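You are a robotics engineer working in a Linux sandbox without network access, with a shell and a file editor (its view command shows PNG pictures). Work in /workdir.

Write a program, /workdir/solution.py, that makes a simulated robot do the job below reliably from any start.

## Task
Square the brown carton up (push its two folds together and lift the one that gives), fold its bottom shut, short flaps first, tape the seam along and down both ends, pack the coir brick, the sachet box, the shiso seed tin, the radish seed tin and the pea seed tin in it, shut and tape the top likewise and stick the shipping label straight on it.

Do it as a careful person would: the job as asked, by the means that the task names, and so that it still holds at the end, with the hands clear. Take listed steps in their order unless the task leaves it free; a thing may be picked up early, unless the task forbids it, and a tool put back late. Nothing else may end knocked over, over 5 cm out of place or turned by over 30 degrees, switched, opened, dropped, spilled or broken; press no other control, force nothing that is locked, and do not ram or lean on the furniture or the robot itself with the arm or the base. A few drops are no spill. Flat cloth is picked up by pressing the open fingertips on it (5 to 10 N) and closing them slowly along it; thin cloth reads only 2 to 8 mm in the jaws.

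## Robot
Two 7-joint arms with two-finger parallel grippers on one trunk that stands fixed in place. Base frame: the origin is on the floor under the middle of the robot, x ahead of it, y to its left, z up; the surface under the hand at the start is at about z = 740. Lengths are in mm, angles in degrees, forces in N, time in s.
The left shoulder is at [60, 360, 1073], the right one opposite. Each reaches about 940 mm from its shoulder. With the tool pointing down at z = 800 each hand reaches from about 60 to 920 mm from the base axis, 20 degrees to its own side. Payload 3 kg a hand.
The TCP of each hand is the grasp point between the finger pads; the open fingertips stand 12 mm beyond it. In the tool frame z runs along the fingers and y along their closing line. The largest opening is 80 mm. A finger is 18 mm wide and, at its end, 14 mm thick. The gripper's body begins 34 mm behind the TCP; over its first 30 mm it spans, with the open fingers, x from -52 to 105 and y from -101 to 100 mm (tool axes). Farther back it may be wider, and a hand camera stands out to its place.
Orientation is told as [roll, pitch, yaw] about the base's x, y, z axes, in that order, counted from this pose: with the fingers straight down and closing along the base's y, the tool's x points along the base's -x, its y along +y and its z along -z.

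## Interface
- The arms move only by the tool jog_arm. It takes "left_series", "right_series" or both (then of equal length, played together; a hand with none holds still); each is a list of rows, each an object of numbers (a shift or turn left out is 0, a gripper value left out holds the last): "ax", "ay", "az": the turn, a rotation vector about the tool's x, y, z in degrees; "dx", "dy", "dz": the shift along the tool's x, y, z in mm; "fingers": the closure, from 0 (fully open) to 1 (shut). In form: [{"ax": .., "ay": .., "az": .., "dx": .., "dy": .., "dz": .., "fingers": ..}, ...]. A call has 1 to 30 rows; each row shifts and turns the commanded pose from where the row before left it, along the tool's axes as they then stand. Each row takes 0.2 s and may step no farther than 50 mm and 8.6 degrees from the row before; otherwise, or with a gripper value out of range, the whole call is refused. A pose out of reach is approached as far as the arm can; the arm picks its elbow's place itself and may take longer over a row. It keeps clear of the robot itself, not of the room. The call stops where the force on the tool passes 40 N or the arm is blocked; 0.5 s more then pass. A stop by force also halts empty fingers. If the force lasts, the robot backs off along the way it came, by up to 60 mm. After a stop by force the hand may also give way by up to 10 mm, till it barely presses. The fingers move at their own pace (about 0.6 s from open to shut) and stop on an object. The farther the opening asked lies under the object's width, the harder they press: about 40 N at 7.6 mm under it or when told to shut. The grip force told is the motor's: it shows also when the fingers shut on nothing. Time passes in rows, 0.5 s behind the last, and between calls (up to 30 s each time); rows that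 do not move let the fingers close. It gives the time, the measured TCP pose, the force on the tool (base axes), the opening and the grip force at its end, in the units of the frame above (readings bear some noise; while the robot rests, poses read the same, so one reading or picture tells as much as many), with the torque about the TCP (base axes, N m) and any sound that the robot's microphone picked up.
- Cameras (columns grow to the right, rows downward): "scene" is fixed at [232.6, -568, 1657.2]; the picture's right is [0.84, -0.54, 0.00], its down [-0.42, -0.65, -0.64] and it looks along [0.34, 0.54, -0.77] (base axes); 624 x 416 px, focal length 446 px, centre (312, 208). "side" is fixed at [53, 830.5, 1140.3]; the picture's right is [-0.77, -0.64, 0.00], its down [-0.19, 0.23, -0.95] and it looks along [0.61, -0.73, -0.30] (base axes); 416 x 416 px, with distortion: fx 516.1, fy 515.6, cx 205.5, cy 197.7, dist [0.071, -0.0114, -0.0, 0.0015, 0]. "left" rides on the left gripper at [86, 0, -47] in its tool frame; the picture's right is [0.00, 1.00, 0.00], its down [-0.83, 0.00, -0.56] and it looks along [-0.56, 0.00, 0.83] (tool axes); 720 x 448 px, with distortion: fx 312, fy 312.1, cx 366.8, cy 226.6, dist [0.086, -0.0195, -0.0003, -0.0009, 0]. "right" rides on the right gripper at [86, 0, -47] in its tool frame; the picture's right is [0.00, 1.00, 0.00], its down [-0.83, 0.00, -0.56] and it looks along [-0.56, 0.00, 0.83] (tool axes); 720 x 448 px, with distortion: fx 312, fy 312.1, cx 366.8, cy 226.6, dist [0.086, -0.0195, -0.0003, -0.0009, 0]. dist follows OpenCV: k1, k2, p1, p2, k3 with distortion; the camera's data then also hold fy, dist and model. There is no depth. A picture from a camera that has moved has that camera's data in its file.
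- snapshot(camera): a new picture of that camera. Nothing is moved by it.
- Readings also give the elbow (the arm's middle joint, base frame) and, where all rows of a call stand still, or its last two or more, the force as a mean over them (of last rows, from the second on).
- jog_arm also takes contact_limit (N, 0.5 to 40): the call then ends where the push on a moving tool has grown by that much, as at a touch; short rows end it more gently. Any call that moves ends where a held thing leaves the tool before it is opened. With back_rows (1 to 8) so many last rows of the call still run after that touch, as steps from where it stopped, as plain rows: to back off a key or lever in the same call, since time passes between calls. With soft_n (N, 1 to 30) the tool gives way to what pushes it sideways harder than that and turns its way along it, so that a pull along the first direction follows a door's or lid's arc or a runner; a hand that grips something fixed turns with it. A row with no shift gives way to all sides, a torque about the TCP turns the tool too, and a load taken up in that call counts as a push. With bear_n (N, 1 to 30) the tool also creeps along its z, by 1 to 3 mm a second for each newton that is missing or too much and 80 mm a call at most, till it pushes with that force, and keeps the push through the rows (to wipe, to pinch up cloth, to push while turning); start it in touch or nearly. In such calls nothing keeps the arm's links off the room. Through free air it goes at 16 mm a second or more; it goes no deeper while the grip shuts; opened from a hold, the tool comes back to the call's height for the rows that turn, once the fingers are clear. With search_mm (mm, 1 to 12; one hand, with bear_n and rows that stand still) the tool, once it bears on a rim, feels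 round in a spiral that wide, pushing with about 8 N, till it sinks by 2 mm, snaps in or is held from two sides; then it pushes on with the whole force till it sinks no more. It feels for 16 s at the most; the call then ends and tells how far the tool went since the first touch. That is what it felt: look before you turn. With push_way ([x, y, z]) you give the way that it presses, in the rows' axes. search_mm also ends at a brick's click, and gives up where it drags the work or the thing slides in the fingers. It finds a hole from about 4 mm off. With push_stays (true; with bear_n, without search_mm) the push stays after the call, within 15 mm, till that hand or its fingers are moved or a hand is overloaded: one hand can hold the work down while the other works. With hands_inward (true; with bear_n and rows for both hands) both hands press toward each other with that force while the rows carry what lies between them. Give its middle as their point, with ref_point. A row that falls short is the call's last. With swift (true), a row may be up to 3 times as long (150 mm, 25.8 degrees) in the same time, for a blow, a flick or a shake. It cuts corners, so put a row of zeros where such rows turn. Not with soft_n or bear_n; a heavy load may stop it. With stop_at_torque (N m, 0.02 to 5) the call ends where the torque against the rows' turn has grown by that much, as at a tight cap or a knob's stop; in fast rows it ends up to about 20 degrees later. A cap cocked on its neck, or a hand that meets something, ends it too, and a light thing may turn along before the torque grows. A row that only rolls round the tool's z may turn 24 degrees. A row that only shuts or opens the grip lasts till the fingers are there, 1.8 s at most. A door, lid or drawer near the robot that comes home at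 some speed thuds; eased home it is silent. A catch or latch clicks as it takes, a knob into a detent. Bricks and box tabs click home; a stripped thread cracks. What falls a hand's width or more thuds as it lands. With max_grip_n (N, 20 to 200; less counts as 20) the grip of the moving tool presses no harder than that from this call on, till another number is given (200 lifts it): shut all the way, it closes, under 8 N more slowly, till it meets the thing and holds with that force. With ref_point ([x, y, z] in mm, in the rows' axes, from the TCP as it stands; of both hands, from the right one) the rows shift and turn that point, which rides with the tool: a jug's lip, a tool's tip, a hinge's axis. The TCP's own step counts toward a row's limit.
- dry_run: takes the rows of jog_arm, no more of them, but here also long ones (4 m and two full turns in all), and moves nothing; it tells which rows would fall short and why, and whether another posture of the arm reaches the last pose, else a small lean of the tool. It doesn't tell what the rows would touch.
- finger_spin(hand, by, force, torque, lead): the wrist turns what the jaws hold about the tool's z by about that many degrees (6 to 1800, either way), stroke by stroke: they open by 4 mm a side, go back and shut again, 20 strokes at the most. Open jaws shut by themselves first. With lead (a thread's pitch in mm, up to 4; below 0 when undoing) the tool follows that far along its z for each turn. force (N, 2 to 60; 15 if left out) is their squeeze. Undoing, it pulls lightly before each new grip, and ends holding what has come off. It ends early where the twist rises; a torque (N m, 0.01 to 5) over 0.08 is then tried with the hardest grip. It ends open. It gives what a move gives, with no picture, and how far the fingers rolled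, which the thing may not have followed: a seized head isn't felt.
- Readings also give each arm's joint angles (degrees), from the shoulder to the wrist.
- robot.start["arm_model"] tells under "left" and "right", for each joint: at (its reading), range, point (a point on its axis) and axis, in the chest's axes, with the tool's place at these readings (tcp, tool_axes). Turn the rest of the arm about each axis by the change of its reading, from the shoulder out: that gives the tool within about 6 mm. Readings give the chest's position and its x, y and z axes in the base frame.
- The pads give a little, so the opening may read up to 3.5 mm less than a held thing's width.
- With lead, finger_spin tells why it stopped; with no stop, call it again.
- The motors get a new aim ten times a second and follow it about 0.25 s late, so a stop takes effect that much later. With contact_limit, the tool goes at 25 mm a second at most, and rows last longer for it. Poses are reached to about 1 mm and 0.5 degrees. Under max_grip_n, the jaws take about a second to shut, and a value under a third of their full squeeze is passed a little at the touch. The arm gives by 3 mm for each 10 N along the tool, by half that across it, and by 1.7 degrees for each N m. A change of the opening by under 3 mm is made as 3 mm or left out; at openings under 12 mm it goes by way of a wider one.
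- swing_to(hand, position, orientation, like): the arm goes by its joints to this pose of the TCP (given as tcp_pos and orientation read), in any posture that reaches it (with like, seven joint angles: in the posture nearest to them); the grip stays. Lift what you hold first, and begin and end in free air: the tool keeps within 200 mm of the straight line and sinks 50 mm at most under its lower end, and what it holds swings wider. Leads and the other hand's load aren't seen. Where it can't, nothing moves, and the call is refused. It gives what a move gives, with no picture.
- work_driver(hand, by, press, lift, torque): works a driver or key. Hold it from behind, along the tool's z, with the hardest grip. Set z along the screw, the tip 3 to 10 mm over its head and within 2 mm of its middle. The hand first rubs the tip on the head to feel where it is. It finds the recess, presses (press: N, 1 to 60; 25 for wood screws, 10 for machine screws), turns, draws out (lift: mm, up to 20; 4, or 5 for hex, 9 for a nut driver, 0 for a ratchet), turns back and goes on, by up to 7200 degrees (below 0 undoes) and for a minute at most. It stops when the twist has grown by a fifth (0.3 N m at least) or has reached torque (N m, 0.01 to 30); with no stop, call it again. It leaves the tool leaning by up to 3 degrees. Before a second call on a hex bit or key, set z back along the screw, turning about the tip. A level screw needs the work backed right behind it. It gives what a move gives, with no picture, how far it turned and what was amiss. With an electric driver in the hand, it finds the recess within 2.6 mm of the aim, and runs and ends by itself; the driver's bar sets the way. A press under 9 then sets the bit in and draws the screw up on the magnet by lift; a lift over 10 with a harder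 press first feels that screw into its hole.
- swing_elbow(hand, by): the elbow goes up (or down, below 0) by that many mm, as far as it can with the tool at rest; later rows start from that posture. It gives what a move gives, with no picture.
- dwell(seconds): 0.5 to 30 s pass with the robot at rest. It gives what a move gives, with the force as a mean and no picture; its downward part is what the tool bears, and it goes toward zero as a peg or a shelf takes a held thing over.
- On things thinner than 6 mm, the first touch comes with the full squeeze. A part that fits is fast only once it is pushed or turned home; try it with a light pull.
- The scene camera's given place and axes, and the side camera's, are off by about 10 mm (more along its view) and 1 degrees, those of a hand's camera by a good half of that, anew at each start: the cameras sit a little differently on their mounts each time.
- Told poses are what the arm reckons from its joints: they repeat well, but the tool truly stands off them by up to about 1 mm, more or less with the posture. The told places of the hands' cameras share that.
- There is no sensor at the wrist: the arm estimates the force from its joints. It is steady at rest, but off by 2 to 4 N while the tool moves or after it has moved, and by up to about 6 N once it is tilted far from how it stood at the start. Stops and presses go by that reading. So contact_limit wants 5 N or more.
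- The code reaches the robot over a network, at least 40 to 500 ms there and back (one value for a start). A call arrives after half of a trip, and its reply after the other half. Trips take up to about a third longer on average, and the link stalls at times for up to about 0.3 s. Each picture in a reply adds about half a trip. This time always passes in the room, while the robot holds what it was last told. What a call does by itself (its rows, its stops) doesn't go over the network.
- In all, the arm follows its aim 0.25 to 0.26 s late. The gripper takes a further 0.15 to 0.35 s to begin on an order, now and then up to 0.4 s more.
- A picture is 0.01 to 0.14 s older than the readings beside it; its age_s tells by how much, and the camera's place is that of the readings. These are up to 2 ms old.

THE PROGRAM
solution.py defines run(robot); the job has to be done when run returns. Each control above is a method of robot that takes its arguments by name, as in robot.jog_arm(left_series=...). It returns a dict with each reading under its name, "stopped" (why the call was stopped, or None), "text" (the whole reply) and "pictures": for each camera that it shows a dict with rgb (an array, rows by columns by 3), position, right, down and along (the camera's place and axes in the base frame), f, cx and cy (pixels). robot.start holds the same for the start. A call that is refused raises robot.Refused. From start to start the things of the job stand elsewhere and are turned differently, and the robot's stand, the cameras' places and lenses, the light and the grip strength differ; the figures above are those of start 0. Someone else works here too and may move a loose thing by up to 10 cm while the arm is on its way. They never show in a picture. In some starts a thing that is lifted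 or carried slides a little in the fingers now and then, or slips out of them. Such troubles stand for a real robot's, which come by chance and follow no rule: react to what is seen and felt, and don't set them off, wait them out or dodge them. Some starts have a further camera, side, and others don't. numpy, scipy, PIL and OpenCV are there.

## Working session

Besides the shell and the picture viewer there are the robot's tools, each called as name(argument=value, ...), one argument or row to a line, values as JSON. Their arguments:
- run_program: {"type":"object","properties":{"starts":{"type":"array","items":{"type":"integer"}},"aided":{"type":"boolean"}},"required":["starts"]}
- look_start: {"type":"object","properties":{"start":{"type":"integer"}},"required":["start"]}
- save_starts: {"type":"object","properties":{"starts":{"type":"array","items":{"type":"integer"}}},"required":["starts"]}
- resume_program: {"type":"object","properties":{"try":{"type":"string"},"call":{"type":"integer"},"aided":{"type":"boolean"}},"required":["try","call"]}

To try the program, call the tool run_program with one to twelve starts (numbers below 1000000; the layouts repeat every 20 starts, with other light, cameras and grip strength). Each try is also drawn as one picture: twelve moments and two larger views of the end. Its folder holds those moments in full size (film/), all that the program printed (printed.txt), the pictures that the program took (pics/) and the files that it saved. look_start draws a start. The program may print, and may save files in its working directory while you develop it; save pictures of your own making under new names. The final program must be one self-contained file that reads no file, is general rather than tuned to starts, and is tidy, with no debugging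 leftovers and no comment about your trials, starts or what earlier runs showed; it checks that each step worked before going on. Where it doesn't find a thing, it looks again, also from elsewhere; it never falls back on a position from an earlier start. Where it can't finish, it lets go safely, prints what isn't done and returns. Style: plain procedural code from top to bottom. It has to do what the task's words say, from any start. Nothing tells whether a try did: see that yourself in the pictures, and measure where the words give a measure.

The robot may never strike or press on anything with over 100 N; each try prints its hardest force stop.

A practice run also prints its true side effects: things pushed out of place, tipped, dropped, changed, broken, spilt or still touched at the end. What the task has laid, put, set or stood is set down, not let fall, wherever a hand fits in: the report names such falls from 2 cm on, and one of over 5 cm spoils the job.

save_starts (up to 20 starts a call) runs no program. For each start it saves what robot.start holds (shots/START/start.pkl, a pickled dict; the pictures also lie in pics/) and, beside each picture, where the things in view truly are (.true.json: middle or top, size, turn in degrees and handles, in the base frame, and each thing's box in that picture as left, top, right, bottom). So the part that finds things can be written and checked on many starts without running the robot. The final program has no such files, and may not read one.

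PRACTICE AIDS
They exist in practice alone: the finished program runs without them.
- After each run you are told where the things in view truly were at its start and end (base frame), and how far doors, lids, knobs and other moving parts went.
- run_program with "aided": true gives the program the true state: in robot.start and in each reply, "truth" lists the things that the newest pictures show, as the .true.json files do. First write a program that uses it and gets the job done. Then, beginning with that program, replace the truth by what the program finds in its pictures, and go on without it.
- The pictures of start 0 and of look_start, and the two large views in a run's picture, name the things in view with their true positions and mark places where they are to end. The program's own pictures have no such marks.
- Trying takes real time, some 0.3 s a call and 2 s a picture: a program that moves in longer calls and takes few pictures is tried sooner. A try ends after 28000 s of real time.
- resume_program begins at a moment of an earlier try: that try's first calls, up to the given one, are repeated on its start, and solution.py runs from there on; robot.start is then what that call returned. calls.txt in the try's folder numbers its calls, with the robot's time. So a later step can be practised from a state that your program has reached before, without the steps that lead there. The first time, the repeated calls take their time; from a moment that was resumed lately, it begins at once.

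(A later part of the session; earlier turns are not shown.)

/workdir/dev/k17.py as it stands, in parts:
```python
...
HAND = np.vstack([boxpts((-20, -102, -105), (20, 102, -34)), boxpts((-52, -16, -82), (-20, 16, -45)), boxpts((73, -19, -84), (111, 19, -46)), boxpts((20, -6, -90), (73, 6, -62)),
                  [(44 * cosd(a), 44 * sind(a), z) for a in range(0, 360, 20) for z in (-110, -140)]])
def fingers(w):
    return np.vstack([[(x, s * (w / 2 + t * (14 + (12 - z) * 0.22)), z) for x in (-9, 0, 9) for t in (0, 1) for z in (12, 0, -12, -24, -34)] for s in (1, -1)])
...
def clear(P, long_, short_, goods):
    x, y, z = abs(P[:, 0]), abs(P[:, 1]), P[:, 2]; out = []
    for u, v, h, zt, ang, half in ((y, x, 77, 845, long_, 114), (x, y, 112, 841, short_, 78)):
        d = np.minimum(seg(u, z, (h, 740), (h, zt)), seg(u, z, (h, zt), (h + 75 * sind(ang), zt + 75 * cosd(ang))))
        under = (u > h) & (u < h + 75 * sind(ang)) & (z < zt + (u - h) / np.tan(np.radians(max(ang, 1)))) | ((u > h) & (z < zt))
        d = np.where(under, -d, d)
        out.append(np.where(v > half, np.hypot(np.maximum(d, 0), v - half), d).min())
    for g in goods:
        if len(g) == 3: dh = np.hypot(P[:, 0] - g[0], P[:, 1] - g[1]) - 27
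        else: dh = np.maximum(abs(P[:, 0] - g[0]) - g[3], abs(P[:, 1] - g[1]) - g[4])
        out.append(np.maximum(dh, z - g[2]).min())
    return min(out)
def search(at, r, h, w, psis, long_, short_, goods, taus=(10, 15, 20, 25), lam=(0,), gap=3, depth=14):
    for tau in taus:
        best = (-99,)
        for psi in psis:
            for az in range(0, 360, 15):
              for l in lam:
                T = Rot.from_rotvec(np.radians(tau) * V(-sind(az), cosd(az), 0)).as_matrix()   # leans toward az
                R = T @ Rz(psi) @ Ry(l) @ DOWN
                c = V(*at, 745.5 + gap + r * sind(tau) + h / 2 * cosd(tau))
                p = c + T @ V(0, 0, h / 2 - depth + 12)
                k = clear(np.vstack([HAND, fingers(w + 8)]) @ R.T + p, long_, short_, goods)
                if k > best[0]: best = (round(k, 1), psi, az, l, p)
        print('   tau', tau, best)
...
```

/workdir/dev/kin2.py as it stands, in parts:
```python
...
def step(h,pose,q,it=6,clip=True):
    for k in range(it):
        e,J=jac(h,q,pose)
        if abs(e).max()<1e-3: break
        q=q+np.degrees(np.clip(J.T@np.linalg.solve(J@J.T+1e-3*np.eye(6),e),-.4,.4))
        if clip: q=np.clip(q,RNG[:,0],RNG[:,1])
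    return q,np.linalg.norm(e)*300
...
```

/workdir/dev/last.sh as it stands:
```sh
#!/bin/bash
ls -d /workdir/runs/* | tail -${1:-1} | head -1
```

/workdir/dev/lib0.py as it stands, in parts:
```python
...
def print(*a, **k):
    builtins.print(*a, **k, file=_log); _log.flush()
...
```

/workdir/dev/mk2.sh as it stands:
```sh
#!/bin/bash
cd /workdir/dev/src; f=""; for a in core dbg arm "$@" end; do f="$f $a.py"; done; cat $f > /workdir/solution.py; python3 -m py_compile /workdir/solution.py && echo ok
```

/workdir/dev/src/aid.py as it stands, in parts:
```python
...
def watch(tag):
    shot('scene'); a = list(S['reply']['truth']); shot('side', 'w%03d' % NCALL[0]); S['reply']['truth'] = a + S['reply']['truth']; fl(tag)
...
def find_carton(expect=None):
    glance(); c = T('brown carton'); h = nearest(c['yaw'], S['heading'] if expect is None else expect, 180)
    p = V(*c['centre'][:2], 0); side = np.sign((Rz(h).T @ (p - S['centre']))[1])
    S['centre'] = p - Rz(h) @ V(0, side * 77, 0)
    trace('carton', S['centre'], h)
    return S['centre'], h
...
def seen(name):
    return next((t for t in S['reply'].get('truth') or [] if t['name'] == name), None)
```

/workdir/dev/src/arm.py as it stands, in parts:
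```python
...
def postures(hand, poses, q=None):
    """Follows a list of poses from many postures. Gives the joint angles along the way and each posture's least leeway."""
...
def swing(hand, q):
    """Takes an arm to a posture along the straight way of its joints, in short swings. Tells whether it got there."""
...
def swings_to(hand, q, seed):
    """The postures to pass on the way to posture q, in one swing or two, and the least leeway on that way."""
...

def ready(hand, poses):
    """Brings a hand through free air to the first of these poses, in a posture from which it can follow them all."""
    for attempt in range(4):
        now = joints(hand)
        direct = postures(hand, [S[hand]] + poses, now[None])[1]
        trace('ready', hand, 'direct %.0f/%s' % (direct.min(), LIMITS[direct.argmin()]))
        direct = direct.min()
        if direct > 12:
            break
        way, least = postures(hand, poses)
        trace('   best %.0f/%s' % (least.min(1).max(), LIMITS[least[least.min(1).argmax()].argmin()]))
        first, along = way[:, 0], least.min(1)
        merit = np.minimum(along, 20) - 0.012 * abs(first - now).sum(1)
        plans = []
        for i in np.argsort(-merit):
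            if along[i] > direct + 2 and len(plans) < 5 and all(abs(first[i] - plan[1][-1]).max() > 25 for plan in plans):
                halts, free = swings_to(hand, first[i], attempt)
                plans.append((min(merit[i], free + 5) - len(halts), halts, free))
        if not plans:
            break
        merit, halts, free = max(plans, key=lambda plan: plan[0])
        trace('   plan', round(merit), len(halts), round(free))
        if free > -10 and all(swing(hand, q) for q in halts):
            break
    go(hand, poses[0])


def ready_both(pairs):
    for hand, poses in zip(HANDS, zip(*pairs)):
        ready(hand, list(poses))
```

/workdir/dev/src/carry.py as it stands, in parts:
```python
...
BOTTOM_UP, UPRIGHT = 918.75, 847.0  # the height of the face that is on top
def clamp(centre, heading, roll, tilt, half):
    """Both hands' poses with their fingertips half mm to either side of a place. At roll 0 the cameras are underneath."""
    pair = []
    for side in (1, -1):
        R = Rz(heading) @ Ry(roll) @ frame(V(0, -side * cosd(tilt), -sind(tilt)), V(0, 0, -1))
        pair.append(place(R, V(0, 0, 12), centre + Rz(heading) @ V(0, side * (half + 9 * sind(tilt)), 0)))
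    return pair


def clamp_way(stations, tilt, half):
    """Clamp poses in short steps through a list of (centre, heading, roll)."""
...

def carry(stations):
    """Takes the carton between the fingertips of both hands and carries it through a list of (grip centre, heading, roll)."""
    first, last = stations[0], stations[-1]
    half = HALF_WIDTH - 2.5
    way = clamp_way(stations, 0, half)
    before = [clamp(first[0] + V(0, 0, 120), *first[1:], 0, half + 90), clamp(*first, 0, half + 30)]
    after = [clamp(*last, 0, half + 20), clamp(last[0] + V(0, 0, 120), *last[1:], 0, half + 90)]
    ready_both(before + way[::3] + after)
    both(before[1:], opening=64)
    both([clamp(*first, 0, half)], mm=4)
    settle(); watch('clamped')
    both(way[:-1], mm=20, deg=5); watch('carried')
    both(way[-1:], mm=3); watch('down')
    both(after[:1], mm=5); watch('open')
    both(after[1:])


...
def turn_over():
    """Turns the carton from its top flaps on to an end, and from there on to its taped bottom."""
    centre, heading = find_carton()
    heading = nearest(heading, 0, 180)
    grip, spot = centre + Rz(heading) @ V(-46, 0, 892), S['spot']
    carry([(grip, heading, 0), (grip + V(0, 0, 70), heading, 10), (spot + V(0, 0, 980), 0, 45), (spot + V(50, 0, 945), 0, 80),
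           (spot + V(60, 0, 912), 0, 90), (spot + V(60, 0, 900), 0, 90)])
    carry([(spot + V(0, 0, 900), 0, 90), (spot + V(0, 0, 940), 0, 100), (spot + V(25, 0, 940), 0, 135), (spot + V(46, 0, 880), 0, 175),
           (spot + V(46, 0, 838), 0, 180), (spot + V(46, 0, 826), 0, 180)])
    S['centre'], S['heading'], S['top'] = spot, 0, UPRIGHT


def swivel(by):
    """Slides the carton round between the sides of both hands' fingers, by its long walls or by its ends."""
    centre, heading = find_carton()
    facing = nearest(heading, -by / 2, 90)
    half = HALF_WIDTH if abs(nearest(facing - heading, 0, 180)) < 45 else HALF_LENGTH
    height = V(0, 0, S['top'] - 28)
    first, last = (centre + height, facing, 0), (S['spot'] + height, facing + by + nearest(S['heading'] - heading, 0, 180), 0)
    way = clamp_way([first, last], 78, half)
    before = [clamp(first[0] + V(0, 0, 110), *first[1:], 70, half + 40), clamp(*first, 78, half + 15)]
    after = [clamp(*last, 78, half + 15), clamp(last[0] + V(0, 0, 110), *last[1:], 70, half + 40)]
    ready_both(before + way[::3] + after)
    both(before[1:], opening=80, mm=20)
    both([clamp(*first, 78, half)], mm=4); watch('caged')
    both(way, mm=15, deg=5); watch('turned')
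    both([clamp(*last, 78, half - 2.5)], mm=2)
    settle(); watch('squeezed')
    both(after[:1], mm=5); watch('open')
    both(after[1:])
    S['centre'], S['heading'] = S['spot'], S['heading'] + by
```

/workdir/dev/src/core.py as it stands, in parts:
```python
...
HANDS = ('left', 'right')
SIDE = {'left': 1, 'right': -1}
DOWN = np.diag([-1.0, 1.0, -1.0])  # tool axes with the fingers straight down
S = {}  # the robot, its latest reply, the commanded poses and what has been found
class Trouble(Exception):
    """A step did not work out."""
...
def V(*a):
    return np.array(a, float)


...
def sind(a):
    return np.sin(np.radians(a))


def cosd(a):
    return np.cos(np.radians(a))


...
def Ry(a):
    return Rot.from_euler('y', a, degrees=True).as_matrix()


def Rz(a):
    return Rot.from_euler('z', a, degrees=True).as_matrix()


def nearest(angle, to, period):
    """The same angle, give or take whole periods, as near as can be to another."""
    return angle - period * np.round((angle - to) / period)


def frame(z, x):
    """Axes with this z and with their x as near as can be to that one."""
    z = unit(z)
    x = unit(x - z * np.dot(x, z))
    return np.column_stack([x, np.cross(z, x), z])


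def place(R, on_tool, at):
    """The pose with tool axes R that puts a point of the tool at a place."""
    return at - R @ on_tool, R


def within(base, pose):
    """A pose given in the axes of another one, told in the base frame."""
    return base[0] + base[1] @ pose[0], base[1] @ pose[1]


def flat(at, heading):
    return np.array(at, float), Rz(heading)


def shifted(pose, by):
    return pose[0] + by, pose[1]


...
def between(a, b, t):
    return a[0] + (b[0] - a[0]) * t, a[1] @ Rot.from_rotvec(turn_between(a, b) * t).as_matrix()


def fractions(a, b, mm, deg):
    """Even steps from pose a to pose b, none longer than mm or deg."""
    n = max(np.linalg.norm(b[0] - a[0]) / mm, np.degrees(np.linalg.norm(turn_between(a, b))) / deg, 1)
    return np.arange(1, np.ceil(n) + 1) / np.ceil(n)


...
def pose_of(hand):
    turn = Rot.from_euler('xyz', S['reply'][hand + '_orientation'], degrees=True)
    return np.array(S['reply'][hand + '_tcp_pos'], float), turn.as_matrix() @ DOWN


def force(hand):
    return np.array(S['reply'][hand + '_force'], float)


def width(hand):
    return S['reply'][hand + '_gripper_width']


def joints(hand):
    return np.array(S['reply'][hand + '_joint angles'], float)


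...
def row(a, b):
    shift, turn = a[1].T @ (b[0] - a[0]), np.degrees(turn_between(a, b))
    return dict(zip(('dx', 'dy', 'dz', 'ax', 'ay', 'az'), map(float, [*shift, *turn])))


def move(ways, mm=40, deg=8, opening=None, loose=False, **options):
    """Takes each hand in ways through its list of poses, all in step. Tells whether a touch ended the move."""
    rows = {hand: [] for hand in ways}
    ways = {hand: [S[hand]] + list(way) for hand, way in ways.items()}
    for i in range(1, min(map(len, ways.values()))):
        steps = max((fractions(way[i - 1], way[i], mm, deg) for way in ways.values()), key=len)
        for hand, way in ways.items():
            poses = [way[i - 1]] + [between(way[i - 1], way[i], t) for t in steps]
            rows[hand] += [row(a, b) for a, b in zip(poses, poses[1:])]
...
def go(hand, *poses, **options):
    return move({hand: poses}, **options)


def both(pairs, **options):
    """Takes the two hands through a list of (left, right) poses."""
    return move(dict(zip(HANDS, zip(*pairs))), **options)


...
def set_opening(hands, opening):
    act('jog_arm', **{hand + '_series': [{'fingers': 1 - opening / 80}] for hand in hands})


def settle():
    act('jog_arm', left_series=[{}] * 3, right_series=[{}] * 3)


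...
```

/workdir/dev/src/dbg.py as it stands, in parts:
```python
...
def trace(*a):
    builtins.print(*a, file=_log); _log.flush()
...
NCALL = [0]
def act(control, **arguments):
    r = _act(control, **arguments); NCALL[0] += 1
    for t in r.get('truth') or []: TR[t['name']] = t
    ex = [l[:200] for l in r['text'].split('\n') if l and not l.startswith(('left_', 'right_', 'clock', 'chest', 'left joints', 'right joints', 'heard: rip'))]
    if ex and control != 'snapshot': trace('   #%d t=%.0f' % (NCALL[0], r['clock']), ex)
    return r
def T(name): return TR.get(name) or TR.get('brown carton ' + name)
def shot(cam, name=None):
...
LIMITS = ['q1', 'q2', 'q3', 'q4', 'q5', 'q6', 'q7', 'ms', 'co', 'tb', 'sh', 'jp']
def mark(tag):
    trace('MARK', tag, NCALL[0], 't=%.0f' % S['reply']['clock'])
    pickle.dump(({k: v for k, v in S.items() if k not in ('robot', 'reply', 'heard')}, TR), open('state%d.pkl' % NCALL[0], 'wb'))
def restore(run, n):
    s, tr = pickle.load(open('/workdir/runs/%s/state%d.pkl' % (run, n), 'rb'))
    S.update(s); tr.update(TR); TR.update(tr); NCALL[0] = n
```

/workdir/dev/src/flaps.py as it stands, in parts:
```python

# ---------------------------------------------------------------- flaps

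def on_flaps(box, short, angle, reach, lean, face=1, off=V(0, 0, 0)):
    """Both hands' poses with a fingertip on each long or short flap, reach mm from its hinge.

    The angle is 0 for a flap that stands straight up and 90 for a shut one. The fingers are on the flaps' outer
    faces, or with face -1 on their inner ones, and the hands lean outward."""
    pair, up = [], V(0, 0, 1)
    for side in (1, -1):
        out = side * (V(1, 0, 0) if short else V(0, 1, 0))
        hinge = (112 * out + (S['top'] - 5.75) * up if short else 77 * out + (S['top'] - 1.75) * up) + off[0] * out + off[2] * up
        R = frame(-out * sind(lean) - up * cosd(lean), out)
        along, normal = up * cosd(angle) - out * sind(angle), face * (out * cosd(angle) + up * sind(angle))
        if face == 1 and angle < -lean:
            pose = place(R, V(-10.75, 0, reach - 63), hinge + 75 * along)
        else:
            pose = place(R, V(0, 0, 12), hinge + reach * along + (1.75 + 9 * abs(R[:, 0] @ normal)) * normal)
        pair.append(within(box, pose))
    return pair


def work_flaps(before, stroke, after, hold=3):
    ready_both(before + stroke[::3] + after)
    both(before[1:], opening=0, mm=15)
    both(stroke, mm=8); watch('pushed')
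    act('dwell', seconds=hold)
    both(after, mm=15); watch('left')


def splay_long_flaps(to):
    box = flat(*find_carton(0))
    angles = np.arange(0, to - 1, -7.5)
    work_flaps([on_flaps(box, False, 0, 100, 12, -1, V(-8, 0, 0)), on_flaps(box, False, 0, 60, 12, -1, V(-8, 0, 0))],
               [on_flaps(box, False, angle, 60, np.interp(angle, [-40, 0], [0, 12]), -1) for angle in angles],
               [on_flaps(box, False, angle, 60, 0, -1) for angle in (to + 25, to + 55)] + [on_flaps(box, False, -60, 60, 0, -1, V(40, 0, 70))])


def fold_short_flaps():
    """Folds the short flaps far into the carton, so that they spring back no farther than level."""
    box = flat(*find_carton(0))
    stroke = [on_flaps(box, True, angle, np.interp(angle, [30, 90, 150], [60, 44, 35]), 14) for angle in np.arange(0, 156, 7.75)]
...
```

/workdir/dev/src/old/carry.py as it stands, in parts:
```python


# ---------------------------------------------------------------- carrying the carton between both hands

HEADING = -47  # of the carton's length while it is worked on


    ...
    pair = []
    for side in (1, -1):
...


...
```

```bash
cd /workdir/dev/src; python3 - <<'E'
s=open('carry.py').read()
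s=s.replace("half + 9 * sind(tilt)","half + 9 * abs(sind(tilt))")
s=s.replace("def carry(stations):","def carry(stations, tilt=0):")
a=s.index("    way = clamp_way(stations, 0, half)"); b=s.index("    settle(); watch('clamped')")
s=s[:a]+'''    way = clamp_way(stations, tilt, half)
    before = [clamp(first[0] + V(0, 0, 120), *first[1:], tilt, half + 90), clamp(*first, tilt, half + 30)]
    after = [clamp(*last, tilt, half + 20), clamp(last[0] + V(0, 0, 70), *last[1:], tilt, half + 40), clamp(V(*last[0][:2], 1000), *last[1:], tilt, half + 90)]
    ready_both(before + way[::3] + after)
    both(before[1:], opening=64)
    both([clamp(*first, tilt, half)], mm=4)
'''+s[b:]
a=s.index("    carry([(grip, heading, 0), (grip + V(0, 0, 70)"); b=s.index("def swivel")
s=s[:a]+'''    carry([(grip, heading, 0), (grip + V(0, 0, 70), heading, 10), (spot + V(-15, 0, 980), 0, 45), (spot + V(10, 0, 945), 0, 80),
           (spot + V(15, 0, 912), 0, 90), (spot + V(15, 0, 900), 0, 90)]); mark('on end')
    carry([(spot + V(-46, 0, 900), 0, 90), (spot + V(-40, 0, 935), 0, 100), (spot + V(0, 5, 935), 0, 135), (spot + V(35, 15, 880), 0, 165),
           (spot + V(46, 15, 850), 0, 176), (spot + V(46, 15, 837), 0, 180), (spot + V(46, 15, 828), 0, 180)], -12)
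    S['centre'], S['heading'], S['top'] = spot + V(0, 15, 0), 0, UPRIGHT


'''+s[b:]
open('carry.py','w').write(s)

open('flaps.py','w').write('''

# ---------------------------------------------------------------- flaps

def on_flaps(box, short, angle, reach, lean, face=1, off=(0, 0), alike=False):
    """Both hands' poses with a fingertip on each long or short flap, reach mm from its hinge, or off that outward and upward.

    The angle is 0 for a flap that stands straight up and 90 for a shut one. The fingers are on the flaps' outer faces, or
    with face -1 on their inner ones. The hands lean outward. Their cameras face outward too, or alike: both toward the robot."""
    pair, up = [], V(0, 0, 1)
    for side in (1, -1):
        out = side * (V(1, 0, 0) if short else V(0, 1, 0))
        hinge = (112 * out + (S['top'] - 5.75) * up if short else 77 * out + (S['top'] - 1.75) * up) + off[0] * out + off[1] * up
        R = frame(-out * sind(lean) - up * cosd(lean), out)
        along, normal = up * cosd(angle) - out * sind(angle), face * (out * cosd(angle) + up * sind(angle))
        if face == 1 and angle < -lean:
            at, R = place(R, V(-10.75, 0, reach - 63), hinge + 75 * along)
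        else:
            at, R = place(R, V(0, 0, 12), hinge + reach * along + (1.75 + 9 * abs(R[:, 0] @ normal)) * normal)
        pair.append(within(box, (at, R @ Rz(180) if alike and side == 1 else R)))
    return pair


def work_flaps(before, stroke, after):
    ready_both(before + stroke[::3] + after)
    both(before[1:], opening=0, mm=15)
    both(stroke, mm=8); watch('pushed')
    act('dwell', seconds=3)
    both(after, mm=15); watch('left')


def splay_flaps(short, to):
    """Bends two flaps outward from inside. They spring back by two fifths of the way."""
    box = flat(*find_carton(0))
    work_flaps([on_flaps(box, short, 0, reach, 12, -1, (-8, 0), short) for reach in (105, 60)],
               [on_flaps(box, short, angle, 60, np.interp(angle, [-40, 0], [0, 12]), -1, (0, 0), short) for angle in np.arange(0, to - 1, -7.5)],
               [on_flaps(box, short, to * share, 60, 0, -1, (0, 0), short) for share in (0.85, 0.7, 0.5)] + [on_flaps(box, short, -60, 60, 0, -1, (10, 80), short)])


def raise_flaps(short, start, to):
    """Bends two splayed flaps up and inward."""
    box = flat(*find_carton(0))
    stroke = [on_flaps(box, short, angle, np.interp(angle, [-75, -30, 30, 90], [50, 60, 60, 42]), np.interp(angle, [-50, 60], [0, 0 if short else 30]), 1, (0, 0), short)
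              for angle in np.arange(to, start, -7.5)[::-1]]
    work_flaps([on_flaps(box, short, start, 50, 0, 1, off, short) for off in ((20, 120), (14, 0))], stroke,
               [on_flaps(box, short, to * share, 55, 0 if short else 25, 1, (0, 0), short) for share in (0.75, 0.4)]
               + [on_flaps(box, short, to * 0.3, 60, 0 if short else 20, 1, (25, 90), short)])


def fold_short_flaps(start):
    """Folds the short flaps far into the carton, so that they spring back no farther than level."""
    box = flat(*find_carton(0))
    stroke = [on_flaps(box, True, angle, np.interp(angle, [30, 90, 150], [60, 44, 35]), 14) for angle in np.arange(155, start - 1, -7.75)[::-1]]
    work_flaps([on_flaps(box, True, start, 60, 14, 1, off) for off in ((12, 50), (12, 0))], stroke,
               stroke[-2:-12:-3] + [on_flaps(box, True, 70, 50, 14, 1, (10, 90))])
''')
open('pack.py','w').write('''

# ---------------------------------------------------------------- packing

GOODS = {  # width between the fingers, length, height, and the place in the carton
    'coir brick': (52, 100, 34, V(34, 0, 745)),
    'shiso seed tin': (54, 54, 40, V(-29, -29, 745)),
    'radish seed tin': (54, 54, 40, V(-29, 29, 745)),
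    'sachet box': (48, 85, 30, V(0, -28, 784)),
    'pea seed tin': (54, 54, 40, V(0, 45, 784)),
}
BITE = 12  # how far the fingertips reach down a good's sides


def pack(name):
    wide, _, high, slot = GOODS[name]
    box = flat(*find_carton(0))
    at, heading = find_good(name)
    drop = within(box, (V(slot[0], slot[1], max(slot[2] + high + 12 - BITE + 2, 815)), Rz(-90) @ DOWN))
    heading = -90 if 'tin' in name else nearest(heading + 90, -90, 180)
    pick = (V(at[0], at[1], 746 + high + 12 - BITE), Rz(heading) @ DOWN)
    way = [shifted(pick, V(0, 0, 130)), shifted(drop, V(0, 0, 130))]
    ready('left', [shifted(pick, V(0, 0, 170)), pick] + way + [drop])
    go('left', shifted(pick, V(0, 0, 110)), opening=wide + 18); shot('left', 'good%03d' % NCALL[0])
    go('left', shifted(pick, V(0, 0, 25))); go('left', pick, mm=8)
    set_opening(['left'], 0); settle(); trace(name, 'width', width('left'), S['reply']['left_grasp_force'])
    go('left', *way, mm=25); shot('left', 'held%03d' % NCALL[0]); trace(seen(name), force('left'))
    go('left', shifted(drop, V(0, 0, 20)), mm=20)
    trace('touch', go('left', drop, mm=4, contact_limit=7), pose_of('left')[0], drop[0]); watch('lowered')
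    set_opening(['left'], wide + 10); settle()
    go('left', shifted(drop, V(0, 0, 30)), mm=10)
    go('left', way[1]); shot('left', 'in%03d' % NCALL[0]); t = seen(name)
    trace('packed', t and (box[1].T @ (V(*t['centre']) - box[0]), t['tilt'])); watch('out')
''')
open('aid.py','a').write('''def find_good(name):
    t = T(name); return V(*t['centre']), t['yaw']
''')
E
cat > t9.py <<'E'
def trial():
    restore('074_start16', 366)
    turn_over(); mark('upright')
    splay_flaps(False, -135)
    splay_flaps(True, -127); mark('splayed')
    go('right', (V(420, -250, 1040), S['right'][1]))
    for name in GOODS: pack(name)
    mark('packed')
E
../mk2.sh square carry flaps tape pack aid t9
```

```text
ok
```

resume_program(
  try="074_start16",
  call=366,
  aided=true,
)

```text
start 16: the program ran to its end; ended at 685 s after 50 calls; force stops 1, the hardest at 44 N; side effects: none; picture: runs/075_start16/film.png
truly, at the start (base frame, mm): brown carton middle [560.0, 105.0, 742.0], turned -90.0 degrees; coir brick middle [514.0, 429.0, 763.0], turned 44.0 degrees; brown carton inside top [515.0, 105.0, 818.0], turned -90.0 degrees; sachet box middle [606.0, 323.0, 761.0], turned 37.0 degrees; shiso seed tin middle [691.0, 368.0, 766.0], turned 33.0 degrees; radish seed tin middle [631.0, 438.0, 766.0], turned 43.0 degrees; pea seed tin middle [571.0, 507.0, 766.0], turned 53.0 degrees; shipping label middle [622.0, -400.0, 815.0], turned -90.0 degrees; brown carton back bottom flap middle [471.0, -45.0, 751.0], turned to 0.0 degrees (shut 90.0, open 0.0); brown carton right bottom flap middle [475.0, -80.0, 744.0], turned to -0.0 degrees (shut 90.0, open 0.0); brown carton back wall middle [560.0, -45.0, 751.0], turned to 178.0 degrees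 (shut 90.0, open 0.0); brown carton right wall middle [560.0, -80.0, 744.0], turned to 2.0 degrees (shut 90.0, open 0.0); picking board middle [595.0, 406.0, 743.0], turned 41.0 degrees; brown carton back top flap middle [649.0, -45.0, 751.0], turned to 0.0 degrees (shut 90.0, open 0.0); brown carton right top flap middle [645.0, -80.0, 744.0], turned to -0.0 degrees (shut 90.0, open 0.0); brown carton front bottom flap middle [471.0, 105.0, 742.0], turned to 0.0 degrees (shut 90.0, open 0.0)
truly, at the end (base frame, mm): brown carton middle [545.0, 165.0, 792.0], turned 0.0 degrees; coir brick middle [514.0, 429.0, 763.0], turned 44.0 degrees; sachet box middle [606.0, 323.0, 761.0], turned 37.0 degrees; shiso seed tin middle [691.0, 368.0, 766.0], turned 33.0 degrees; radish seed tin middle [631.0, 438.0, 766.0], turned 43.0 degrees; pea seed tin middle [571.0, 507.0, 766.0], turned 53.0 degrees; shipping label middle [622.0, -400.0, 815.0], turned -90.0 degrees; brown carton front top flap middle [545.0, 166.0, 881.0], turned to -1.4 degrees (shut 90.0, open 0.0); brown carton right top flap middle [659.0, 89.0, 878.0], turned to 0.0 degrees (shut 90.0, open 0.0); brown carton back top flap middle [549.0, 5.0, 881.0], turned to -9.5 degrees (shut 90.0, open 0.0); brown carton left top flap middle [435.0, 87.0, 878.0], turned to 0.4 degrees (shut 90.0, open 0.0); brown carton front bottom flap middle [545.0, 127.0, 742.0], turned to 90.1 degrees (shut 90.0, open 0.0); brown carton right wall middle [659.0, 89.0, 793.0], turned to 89.0 degrees (shut 90.0, open 0.0); brown carton left wall middle [435.0, 87.0, 793.0], turned to 89.0 degrees (shut 90.0, open 0.0); brown carton back wall middle [549.0, 11.0, 793.0], turned to 91.0 degrees (shut 90.0, open 0.0); brown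 carton back bottom flap middle [548.0, 49.0, 742.0], turned to 89.9 degrees (shut 90.0, open 0.0)
truly, parts that move: brown carton back bottom flap turns from 90 (shut) to 0 (open) degrees: 0 at the start, 0 to 90.2 on the way, 89.9 at the end; brown carton right bottom flap turns from 90 (shut) to 0 (open) degrees: -0 at the start, -0 to 90 on the way, 89.8 at the end; brown carton back wall turns from 90 (shut) to 0 (open) degrees: 178 at the start, 91 to 178 on the way, 91 at the end; brown carton right wall turns from 90 (shut) to 0 (open) degrees: 2 at the start, 2 to 89 on the way, 89 at the end; brown carton back top flap turns from 90 (shut) to 0 (open) degrees: 0 at the start, -9.5 to 1.4 on the way, -9.5 at the end; brown carton right top flap turns from 90 (shut) to 0 (open) degrees: -0 at the start, -0 to -0 on the way, 0 at the end; brown carton front bottom flap turns from 90 (shut) to 0 (open) degrees: 0 at the start, 0 to 90.3 on the way, 90.1 at the end; brown carton left bottom flap turns from 90 (shut) to 0 (open) degrees: 90 at the start, 89.8 to 90 on the way, 89.8 at the end
```

```bash
cd /workdir; d=$(dev/last.sh); echo $d; grep -v swung $d/log.txt | cut -c1-200
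```

```text
/workdir/runs/075_start16
carton [548.  -1.   0.] 180.0
ready left direct 34/tb
ready right direct 24/q3
clamped #377 t=623 c=[548.0, 76.0, 866.0] yaw 180.0 tilt 90 [91.0] baB=90 frB=90 leB=90 riB=90 | FL[-0.1  9.1  0.4] FR[ 0.3 -7.1  3.7]
carried #380 t=631 c=[547.0, 76.0, 867.0] yaw -26.0 tilt 90 [91.0] baB=90 frB=90 leB=90 riB=90 | FL[ 0.6  6.9 -1.2] FR[-0.3 -4.8  3.2]
down #383 t=633 c=[547.0, 76.0, 855.0] yaw -21.0 tilt 90 [91.0] baB=90 frB=90 leB=90 riB=90 | FL[ 0.7  6.5 -0.6] FR[ 0.  -5.4  3.7]
open #386 t=636 c=[546.0, 77.0, 854.0] yaw -89.0 tilt 91 [91.0] baB=90 frB=90 leB=90 riB=90 | FL[-0.2 -1.6 -0.1] FR[-0.9  2.   2.2]
MARK on end 387 t=639
ready left direct 18/tb
ready right direct 18/tb
clamped #394 t=647 c=[547.0, 78.0, 854.0] yaw -88.0 tilt 91 [91.0] baB=90 frB=90 leB=90 riB=90 | FL[-1.7  9.3  1.3] FR[-1.4 -8.8  5.6]
carried #397 t=654 c=[557.0, 93.0, 805.0] yaw 0.0 tilt 92 [91.0] baB=90 frB=90 riB=90 | FL[ 0.2  7.2 -0.1] FR[ 1.2 -7.1  1.7]
down #400 t=656 c=[558.0, 94.0, 797.0] yaw 0.0 tilt 92 [91.0] baB=90 frB=90 riB=90 | FL[0.  8.  2.2] FR[ 1.  -6.6  7.5]
open #403 t=659 c=[557.0, 92.0, 792.0] yaw 0.0 tilt 90 [91.0] baB=90 frB=90 riB=90 | FL[-0.2 -0.9  0. ] FR[-0.1  2.4  4. ]
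MARK upright 404 t=662
carton [557.  15.   0.] 0.0
ready left direct 45/q4
ready right direct 33/q1
   #410 t=675 ['right hand out of reach, approached as far as the arm can: row 21 (row 21: the arm would meet the other arm; short by 4.0 mm and 5.0 degrees)']
   #412 t=683 ['stops so far: 1, the hardest at 44 N', 'stopped in row 22 (left hand): the force on the tool passed its limit at 44 N (the readings are from after the stop); the commanded pose is now 
               ^^^^^^^^^^^^^^^^^^^^^^^^^^^^^^^^^^^^^^^^^^^^^^^^^^^^^^^^^^^^^^^^^^^^^^^^^^^^^^^^^^^^^^^^^^^^^^^^^^^^^^^^^^^^^^^^^^^^^^^^^^^^^^^^^^^^^^^^^^^^^^^^^^^^^
  File "solution.py", line 545, in work_flaps
    both(stroke, mm=8); watch('pushed')
    ~~~~^^^^^^^^^^^^^^
  File "solution.py", line 166, in both
    return move(dict(zip(HANDS, zip(*pairs))), **options)
  File "solution.py", line 150, in move
    raise Trouble(stopped)
<run_path>.Trouble: stopped in row 22 (left hand): the force on the tool passed its limit at 44 N (the readings are from after the stop); the commanded pose is now the measured one

TROUBLE stopped in row 22 (left hand): the force on the tool passed its limit at 44 N (the readings are from after the stop); the commanded pose is now the measured one
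 qL [ 24.  16.  -1. 129.   0.  35. -67.] qR [-94. -39. 115. 122.  48.  66. -83.]
 #412 t=683 c=[545.0, 164.0, 792.0] yaw 0.0 tilt 90 [89.0] baT=-10 frB=90 riB=90 | FL[-0.2 -0.4  2.1] FR[ 0.4  0.7 -0.1]
left [558.1 147.4 882.6] [0.0, 0.1, -89.8]
right [ 518.6 -127.7  875.4] [15.3, 1.7, 75.0]
```

```bash
cd /workdir/dev/src; python3 - <<'E'
s=open('core.py').read()
a=s.index("def move("); b=s.index("def go(")
s=s[:a]+'''def move(ways, mm=40, deg=8, opening=None, **options):
    """Takes each hand in ways through its list of poses, all in step. Tells whether a touch ended the move."""
    poses = {hand: [S[hand]] for hand in ways}
    for aims in zip(*ways.values()):
        legs = {hand: (poses[hand][-1], aim) for hand, aim in zip(ways, aims)}
        steps = max((fractions(*leg, mm, deg) for leg in legs.values()), key=len)
        for hand, leg in legs.items():
            poses[hand] += [between(*leg, t) for t in steps]
    rows = {hand: [row(a, b) for a, b in zip(way, way[1:])] for hand, way in poses.items()}
    if opening is not None:
        for hand in rows:
            rows[hand][0]['fingers'] = 1 - opening / 80
    count = min(map(len, rows.values()))
    batch = int(np.ceil(count / np.ceil(count / 30)))
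    for i in range(0, count, batch):
        reply = act('jog_arm', **{hand + '_series': rows[hand][i:i + batch] for hand in rows}, **options)
        if reply['stopped'] or 'out of reach' in reply['text']:
            for hand in ways:
                S[hand] = pose_of(hand)
            if reply['stopped'] and 'contact_limit' in options:
                return True
            raise Trouble(reply['stopped'] or 'a hand fell short of its aim')
    for hand, way in poses.items():
        S[hand] = way[-1]
    return False


'''+s[b:]
open('core.py','w').write(s)
s=open('arm.py').read()
a=s.index("def ready(")
s=s[:a]+'''def aside(hand, pose):
    """The same pose, high up and on the hand's own side of the carton, where it may turn freely."""
    x, y, z = pose[0]
    return V(x, S['centre'][1] + SIDE[hand] * max(SIDE[hand] * (y - S['centre'][1]), 250), max(z, 1030)), pose[1]


def withdraw(*hands):
    ways = {hand: [aside(hand, S[hand])] for hand in hands if np.linalg.norm(aside(hand, S[hand])[0] - S[hand][0]) > 30}
    if ways:
        move(ways)


def prepare(hand, poses):
    """Brings a hand to the side of the first of these poses, in a posture from which it can follow them all."""
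    poses = [aside(hand, poses[0])] + poses + [aside(hand, poses[-1])]
    for attempt in range(4):
        now = joints(hand)
        direct = postures(hand, [S[hand]] + poses, now[None])[1]
        trace('ready', hand, 'direct %.0f/%s' % (direct.min(), LIMITS[direct.argmin()]))
        direct = direct.min()
        if direct > 12:
            break
        way, least = postures(hand, poses)
        trace('   best %.0f/%s' % (least.min(1).max(), LIMITS[least[least.min(1).argmax()].argmin()]))
        first, along = way[:, 0], least.min(1)
        merit = np.minimum(along, 20) - 0.012 * abs(first - now).sum(1)
        plans = []
        for i in np.argsort(-merit):
            if along[i] > direct + 2 and len(plans) < 5 and all(abs(first[i] - plan[1][-1]).max() > 25 for plan in plans):
                halts, free = swings_to(hand, first[i], attempt)
                plans.append((min(merit[i], free + 5) - len(halts), halts, free))
        if not plans:
            break
        merit, halts, free = max(plans, key=lambda plan: plan[0])
        trace('   plan', round(merit), len(halts), round(free))
        if free > -10 and all(swing(hand, q) for q in halts):
            break
    go(hand, poses[0])


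def ready(hand, poses):
    """Brings a hand through free air to the first of these poses, so that it can follow them all."""
    withdraw(hand)
    prepare(hand, poses)
    go(hand, poses[0])


def ready_both(pairs):
    withdraw(*HANDS)
    for hand, poses in zip(HANDS, zip(*pairs)):
        prepare(hand, list(poses))
    both(pairs[:1])
'''
open('arm.py','w').write(s)
s=open('carry.py').read()
s=s.replace("(spot + V(46, 15, 828), 0, 180)]","(spot + V(46, 15, 825), 0, 180)]")
open('carry.py','w').write(s)
s=open('pack.py').read()
s=s.replace("    box = flat(*find_carton(0))\n","    withdraw(*HANDS)\n    box = flat(*find_carton(0))\n")
open('pack.py','w').write(s)
E
cat > t9.py <<'E'
def trial():
    restore('075_start16', 404)
    splay_flaps(False, -135)
    splay_flaps(True, -127); mark('splayed')
    for name in GOODS: pack(name)
    mark('packed')
E
../mk2.sh square carry flaps tape pack aid t9
```

```text
ok
```

resume_program(
  try="075_start16",
  call=404,
  aided=true,
)

```text
start 16: the program ran to its end; ended at 916 s after 162 calls; force stops 0; side effects: coir brick was let fall 4 cm into its place; shiso seed tin was let fall 2 cm into its place; radish seed tin was let fall 3 cm into its place; picture: runs/076_start16/film.png
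truly, at the start (base frame, mm): brown carton middle [560.0, 105.0, 742.0], turned -90.0 degrees; coir brick middle [514.0, 429.0, 763.0], turned 44.0 degrees; brown carton inside top [515.0, 105.0, 818.0], turned -90.0 degrees; sachet box middle [606.0, 323.0, 761.0], turned 37.0 degrees; shiso seed tin middle [691.0, 368.0, 766.0], turned 33.0 degrees; radish seed tin middle [631.0, 438.0, 766.0], turned 43.0 degrees; pea seed tin middle [571.0, 507.0, 766.0], turned 53.0 degrees; shipping label middle [622.0, -400.0, 815.0], turned -90.0 degrees; brown carton back bottom flap middle [471.0, -45.0, 751.0], turned to 0.0 degrees (shut 90.0, open 0.0); brown carton right bottom flap middle [475.0, -80.0, 744.0], turned to -0.0 degrees (shut 90.0, open 0.0); brown carton back wall middle [560.0, -45.0, 751.0], turned to 178.0 degrees (shut 90.0, open 0.0); brown carton right wall middle [560.0, -80.0, 744.0], turned to 2.0 degrees (shut 90.0, open 0.0); picking board middle [595.0, 406.0, 743.0], turned 41.0 degrees; brown carton back top flap middle [649.0, -45.0, 751.0], turned to 0.0 degrees (shut 90.0, open 0.0); brown carton right top flap middle [645.0, -80.0, 744.0], turned to -0.0 degrees (shut 90.0, open 0.0); brown carton front bottom flap middle [471.0, 105.0, 742.0], turned to 0.0 degrees (shut 90.0, open 0.0)
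truly, at the end (base frame, mm): brown carton middle [554.0, 89.0, 792.0], turned 0.0 degrees; coir brick middle [583.0, 9.0, 763.0], turned 0.0 degrees; brown carton inside top [553.0, 13.0, 748.0], turned 0.0 degrees; sachet box middle [553.0, -18.0, 798.0], turned 0.0 degrees; shiso seed tin middle [528.0, -16.0, 766.0], turned 30.0 degrees; radish seed tin middle [527.0, 40.0, 766.0], turned 44.0 degrees; pea seed tin middle [556.0, 58.0, 803.0], turned 53.0 degrees; shipping label middle [622.0, -400.0, 815.0], turned -90.0 degrees; brown carton front top flap middle [554.0, 126.0, 853.0], turned to -74.1 degrees (shut 90.0, open 0.0); brown carton left top flap middle [406.0, 13.0, 850.0], turned to -73.0 degrees (shut 90.0, open 0.0); brown carton right top flap middle [703.0, 12.0, 850.0], turned to -72.8 degrees (shut 90.0, open 0.0); brown carton back top flap middle [555.0, -102.0, 850.0], turned to -79.4 degrees (shut 90.0, open 0.0); brown carton left wall middle [443.0, 13.0, 792.0], turned to 89.0 degrees (shut 90.0, open 0.0); brown carton back wall middle [555.0, -64.0, 792.0], turned to 91.0 degrees (shut 90.0, open 0.0); brown carton right wall middle [667.0, 12.0, 792.0], turned to 89.0 degrees (shut 90.0, open 0.0); brown carton front bottom flap middle [554.0, 51.0, 742.0], turned to 90.1 degrees (shut 90.0, open 0.0)
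truly, parts that move: brown carton back bottom flap turns from 90 (shut) to 0 (open) degrees: 0 at the start, 0 to 90.1 on the way, 90 at the end; brown carton right bottom flap turns from 90 (shut) to 0 (open) degrees: -0 at the start, -0 to 89.9 on the way, 89.8 at the end; brown carton back wall turns from 90 (shut) to 0 (open) degrees: 178 at the start, 91 to 178 on the way, 91 at the end; brown carton right wall turns from 90 (shut) to 0 (open) degrees: 2 at the start, 2 to 89 on the way, 89 at the end; brown carton back top flap turns from 90 (shut) to 0 (open) degrees: 0 at the start, -135.5 to 0.2 on the way, -79.4 at the end; brown carton right top flap turns from 90 (shut) to 0 (open) degrees: -0 at the start, -124.3 to -0 on the way, -72.8 at the end; brown carton front bottom flap turns from 90 (shut) to 0 (open) degrees: 0 at the start, 0 to 90.2 on the way, 90.1 at the end; brown carton left wall turns from 90 (shut) to 0 (open) degrees: 89 at the start, 89 to 89 on the way, 89 at the end
```

```bash
cd /workdir; d=$(dev/last.sh); echo $d; grep -v swung $d/log.txt | cut -c1-200
```

```text
/workdir/runs/076_start16
carton [557.  15.   0.] 0.0
ready left direct 34/sh
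ready right direct 25/q1
pushed #416 t=689 c=[557.0, 88.0, 793.0] yaw 0.0 tilt 90 [91.0] baB=90 baT=-135 frB=90 frT=-127 leB=90 riB=90 | FL[0.4 3.9 4.7] FR[ 0.1 -0.8  7.8]
left #420 t=698 c=[556.0, 90.0, 792.0] yaw 0.0 tilt 90 [91.0] baB=90 baT=-80 frT=-74 | FL[ 0.3 -0.4 -0.4] FR[ 0.5 -0.6 -1. ]
carton [556.  13.   0.] 0.0
ready left direct 23/sh
ready right direct 20/ms
pushed #432 t=720 c=[554.0, 90.0, 792.0] yaw 0.0 tilt 90 [91.0] baB=90 frB=90 leB=90 leT=-124 riB=90 riT=-124 | FL[3.7 1.4 3.7] FR[-2.4  2.4  3.5]
left #436 t=728 c=[554.0, 89.0, 792.0] yaw 0.0 tilt 90 [91.0] baT=-79 frT=-74 leB=90 leT=-73 riB=90 riT=-73 | FL[ 0.5  0.1 -1. ] FR[ 0.6  0.6 -0.2]
MARK splayed 436 t=728
carton [554.  12.   0.] 0.0
ready left direct 23/sh
coir brick width 51.6 19.9
{'name': 'coir brick', 'centre': [587.0, 9.0, 929.0], 'size': [52.0, 100.0, 34.0], 'yaw': 0.0, 'tilt': 0, 'foot_top_z': [912.0, 946.0]} [-0.3  2.   0. ]
touch False [586.2  10.5 818.8] [588.  12. 815.]
lowered #455 t=758 c=[554.0, 89.0, 792.0] yaw 0.0 tilt 90 [91.0] baB=90 baT=-79 frB=90 frT=-74 riB=90 riT=-73 | FL[0.  1.  1.1] FR[ 0.5 -0.6 -1.2]
packed (array([ 28.,  -3., 763.]), 6)
out #462 t=766 c=[554.0, 89.0, 792.0] yaw 0.0 tilt 90 [91.0] baB=90 baT=-79 frT=-74 leT=-73 riB=90 riT=-73 | FL[0.6 0.8 0.9] FR[ 0.8  0.7 -0.3]
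carton [554.  12.   0.] 0.0
ready left direct 23/sh
shiso seed tin width 52.4 19.8
{'name': 'shiso seed tin', 'centre': [523.0, -16.0, 927.0], 'size': [54.0, 54.0, 40.0], 'yaw': 32.0, 'tilt': 0, 'foot_top_z': [907.0, 947.0]} [-0.3 -0.6 -0.9]
touch False [522.8 -18.2 819.5] [525. -17. 815.]
lowered #481 t=796 c=[554.0, 89.0, 792.0] yaw 0.0 tilt 90 [91.0] baB=90 baT=-79 frB=90 leB=90 leT=-73 riB=90 | FL[-0.5 -0.1  0.4] FR[0.4 0.4 0.2]
packed (array([-26., -28., 766.]), 7)
out #488 t=803 c=[554.0, 89.0, 792.0] yaw 0.0 tilt 90 [91.0] baB=90 baT=-79 frT=-74 leB=90 leT=-73 riT=-73 | FL[ 0.2  1.3 -1. ] FR[0.9 0.2 0.3]
carton [554.  12.   0.] 0.0
ready left direct 26/sh
radish seed tin width 51.8 19.9
{'name': 'radish seed tin', 'centre': [523.0, 39.0, 926.0], 'size': [54.0, 54.0, 40.0], 'yaw': 43.0, 'tilt': 0, 'foot_top_z': [906.0, 946.0]} [ 0.2  0.7 -0.8]
touch False [523.7  39.4 820. ] [525.  41. 815.]
lowered #507 t=833 c=[554.0, 89.0, 792.0] yaw 0.0 tilt 90 [91.0] baB=90 frB=90 frT=-74 leB=90 leT=-73 riB=90 | FL[ 0.2 -0.1  1.7] FR[1.  0.5 1.1]
packed (array([-27.,  28., 766.]), 6)
out #514 t=840 c=[554.0, 89.0, 792.0] yaw 0.0 tilt 90 [91.0] baT=-79 frB=90 frT=-74 leB=90 leT=-73 riT=-73 | FL[-0.1 -2.  -0.3] FR[0.6 0.5 0.5]
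carton [554.  12.   0.] 0.0
ready left direct 31/sh
sachet box width 46.7 19.2
{'name': 'sachet box', 'centre': [553.0, -18.0, 932.0], 'size': [48.0, 85.0, 30.0], 'yaw': 0.0, 'tilt': 0, 'foot_top_z': [917.0, 947.0]} [-0.3  0.8 -0.5]
touch False [552.2 -18.3 822. ] [554. -16. 816.]
lowered #533 t=869 c=[554.0, 89.0, 792.0] yaw 0.0 tilt 90 [91.0] baB=90 baT=-79 frB=90 leB=90 riB=90 | FL[0.8 0.4 1.4] FR[0.6 0.1 0.3]
packed (array([  0., -30., 798.]), 7)
out #540 t=876 c=[554.0, 89.0, 792.0] yaw 0.0 tilt 90 [91.0] baB=90 baT=-79 frT=-74 leT=-73 riT=-73 | FL[ 0.7 -0.8 -0.1] FR[0.8 0.5 0.3]
carton [554.  12.   0.] 0.0
ready left direct 38/q4
pea seed tin width 51.6 19.5
{'name': 'pea seed tin', 'centre': [553.0, 57.0, 937.0], 'size': [54.0, 54.0, 40.0], 'yaw': 53.0, 'tilt': 0, 'foot_top_z': [917.0, 957.0]} [-0.2  1.2 -1.2]
touch False [552.5  53.8 832.7] [554.  57. 826.]
lowered #559 t=907 c=[554.0, 89.0, 792.0] yaw 0.0 tilt 90 [91.0] baB=90 frB=90 frT=-74 leB=90 riB=90 | FL[ 0.  -0.3  0.6] FR[1.1 0.5 0.9]
packed (array([  2.,  46., 803.]), 8)
out #566 t=914 c=[554.0, 89.0, 792.0] yaw 0.0 tilt 90 [91.0] baT=-79 frB=90 frT=-74 leT=-73 riT=-73 | FL[-0.3  0.1  0. ] FR[1.2 1.2 1. ]
MARK packed 566 t=914
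```

```bash
cd /workdir/dev; python3 - <<'E'
s=open('k17.py').read()
s=s[:s.index('def search')].replace("    return min(out)","    return np.array(out)")
s+='''
def pose(at, h, alpha, lam, cam, fall, bite=14, along=0):
    T = Ry(-np.sign(at[0]) * alpha)
    R = T @ Rz(-90 * cam) @ Ry(lam) @ DOWN
    c = V(*at, 745.8 + h / 2 + fall)
    return c + T @ V(0, cam * along, h / 2 - bite) - R @ V(0, 0, 12), R
for name, at, h, w, cam, goods in (('coir', (31, -21), 34, 52, -1, []), ('sachet', (-34, -29), 30, 48, -1, [(33, -21, 783, 26, 50)]), ('tin', (-27, 45), 40, 54, 1, [(33, -21, 783, 26, 50), (-36, -29, 779, 24, 42.5)])):
    for fall in (10, 15):
        res = []
        for alpha in (10, 13, 16, 19, 22):
            for lam in (15, 20, 25, 30, 35):
              for along in ((0, 10) if name != 'tin' else (0,)):
                p, R = pose(at, h, alpha, lam, cam, fall, along=along)
                k = clear(np.vstack([HAND, fingers(w + 10)]) @ R.T + p, 75, 73, goods)
                res.append((k.min().round(1), alpha, lam, along, k, p))
        print(name, fall); [print('   ', *r) for r in sorted(res, key=lambda r: -r[0])[:3]]
print(pose((31, -21), 34, 0, 25, -1, 0)[1])
'''
open('k18.py','w').write(s)
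E
OMP_NUM_THREADS=1 python3 k18.py
```

```text
coir 10
    1.7 22 25 0 [4.9 1.7] [ 25.8 -15.9 785.7]
    1.2 22 25 10 [1.2 1.7] [ 25.8 -25.9 785.7]
    -0.1 19 25 0 [ 7.5 -0.1] [ 26.5 -15.9 785.9]
coir 15
    5.3 22 25 0 [9.4 5.3] [ 25.8 -15.9 790.7]
    5.3 22 25 10 [5.5 5.3] [ 25.8 -25.9 790.7]
    4.4 19 20 0 [5.1 4.4] [ 26.4 -16.9 791.3]
sachet 10
    -7.0 16 15 0 [-6.8 -4.1 -7. ] [-30.5 -25.9 782.9]
    -7.1 16 20 0 [-1.7 -7.  -7.1] [-30.6 -24.9 782.6]
    -7.1 16 20 10 [-3.  -7.  -7.1] [-30.6 -34.9 782.6]
sachet 15
    -5.8 13 15 0 [-1.7 -4.8 -5.8] [-31.2 -25.9 788.1]
    -5.8 13 15 10 [-2.5 -4.8 -5.8] [-31.2 -35.9 788.1]
    -6.1 16 25 0 [ 7.5 -5.3 -6.1] [-30.7 -23.9 787.2]
tin 10
    1.6 16 25 0 [ 6.9  1.6  1.7 18.3] [-22.3  39.9 792. ]
    1.3 16 20 0 [ 1.4  1.3  3.2 19.3] [-22.2  40.9 792.4]
    -0.8 19 20 0 [-0.8  6.5  0.2 19.9] [-21.4  40.9 792.1]
tin 15
    3.4 16 20 0 [ 6.2  6.1  3.4 19.7] [-22.2  40.9 797.4]
    3.4 19 20 0 [ 4.   8.1  3.4 19.9] [-21.4  40.9 797.1]
    2.8 16 25 0 [11.7  3.   2.8 19.4] [-22.3  39.9 797. ]
[[-0.  -1.  -0. ]
 [-0.9  0.  -0.4]
 [ 0.4  0.  -0.9]]
```

```bash
cd /workdir/dev; python3 - <<'E'
s=open('k18.py').read()
s=s[:s.index('for name, at')]
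s+='''
for name, xs, y, h, w, cam, goods in (('coir', (31, 35), -21, 34, 52, -1, []), ('sachet', (-36, -40, -44), -29, 30, 48, -1, [(35, -21, 783, 26, 50)]), ('tin', (-24, -27), 45, 40, 54, 1, [(35, -21, 783, 26, 50), (-42, -29, 779, 24, 42.5)])):
    for fall in (13, 17):
        res = []
        for x in xs:
          for alpha in (13, 16, 19, 22):
            for lam in (12, 16, 20, 25):
              for along in ((-10, 0, 10) if name != 'tin' else (0,)):
                p, R = pose((x, y), h, alpha, lam, cam, fall, 11, along=along)
                k = clear(np.vstack([HAND, fingers(w + 7)]) @ R.T + p, 75, 73, goods)
                res.append((k.min().round(1), x, alpha, lam, along, k, p))
        print(name, fall); [print('   ', *r) for r in sorted(res, key=lambda r: -r[0])[:4]]
'''
open('k18.py','w').write(s)
E
OMP_NUM_THREADS=1 python3 k18.py
```

```text
coir 13
    5.9 35 22 25 0 [9.4 5.9] [ 28.7 -15.9 791.4]
    5.9 35 22 25 10 [6.1 5.9] [ 28.7 -25.9 791.4]
    5.5 31 19 20 0 [5.9 5.5] [ 25.4 -16.9 792.1]
    5.2 31 19 20 -10 [5.2 5.5] [ 25.4  -6.9 792.1]
coir 17
    9.6 35 22 25 10 [9.7 9.6] [ 28.7 -25.9 795.4]
    9.4 35 22 25 0 [9.4 9.6] [ 28.7 -15.9 795.4]
    9.2 31 19 20 0 [9.8 9.2] [ 25.4 -16.9 796.1]
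    7.9 35 19 20 0 [9.8 7.9] [ 29.4 -16.9 796.1]
sachet 13
    -0.4 -44 19 16 -10 [-0.1 -0.4  0.3] [-38.9 -15.7 788.5]
    -1.2 -40 19 16 -10 [-0.1  1.  -1.2] [-34.9 -15.7 788.5]
    -1.7 -40 16 16 -10 [-0.4 -1.7  1.5] [-35.7 -15.7 788.7]
    -1.7 -40 16 16 0 [-1.  -1.7  1.5] [-35.7 -25.7 788.7]
sachet 17
    1.3 -40 19 16 -10 [1.3 4.7 1.4] [-34.9 -15.7 792.5]
    1.3 -40 19 20 -10 [6.5 2.4 1.3] [-35.  -14.9 792.2]
    1.3 -40 19 20 0 [3.4 2.4 1.3] [-35.  -24.9 792.2]
    1.3 -44 19 16 -10 [1.3 3.4 2.8] [-38.9 -15.7 792.5]
tin 13
    4.0 -24 13 16 0 [ 4.3  5.   4.  22.8] [-19.4  41.7 798.8]
    4.0 -27 13 16 0 [ 4.3  4.1  4.  22.8] [-22.4  41.7 798.8]
    3.4 -24 16 20 0 [ 7.1  8.1  3.4 23. ] [-18.4  40.9 798.3]
    3.4 -24 19 20 0 [ 4.8  4.6  3.4 23. ] [-17.4  40.9 798. ]
tin 17
    6.8 -24 13 16 0 [ 8.2  8.8  6.8 22.8] [-19.4  41.7 802.8]
    6.8 -27 13 16 0 [ 8.2  7.9  6.8 22.8] [-22.4  41.7 802.8]
    6.0 -24 13 20 0 [13.   6.5  6.  23. ] [-19.4  40.9 802.6]
    5.6 -27 13 20 0 [13.   5.6  6.  23. ] [-22.4  40.9 802.6]
```

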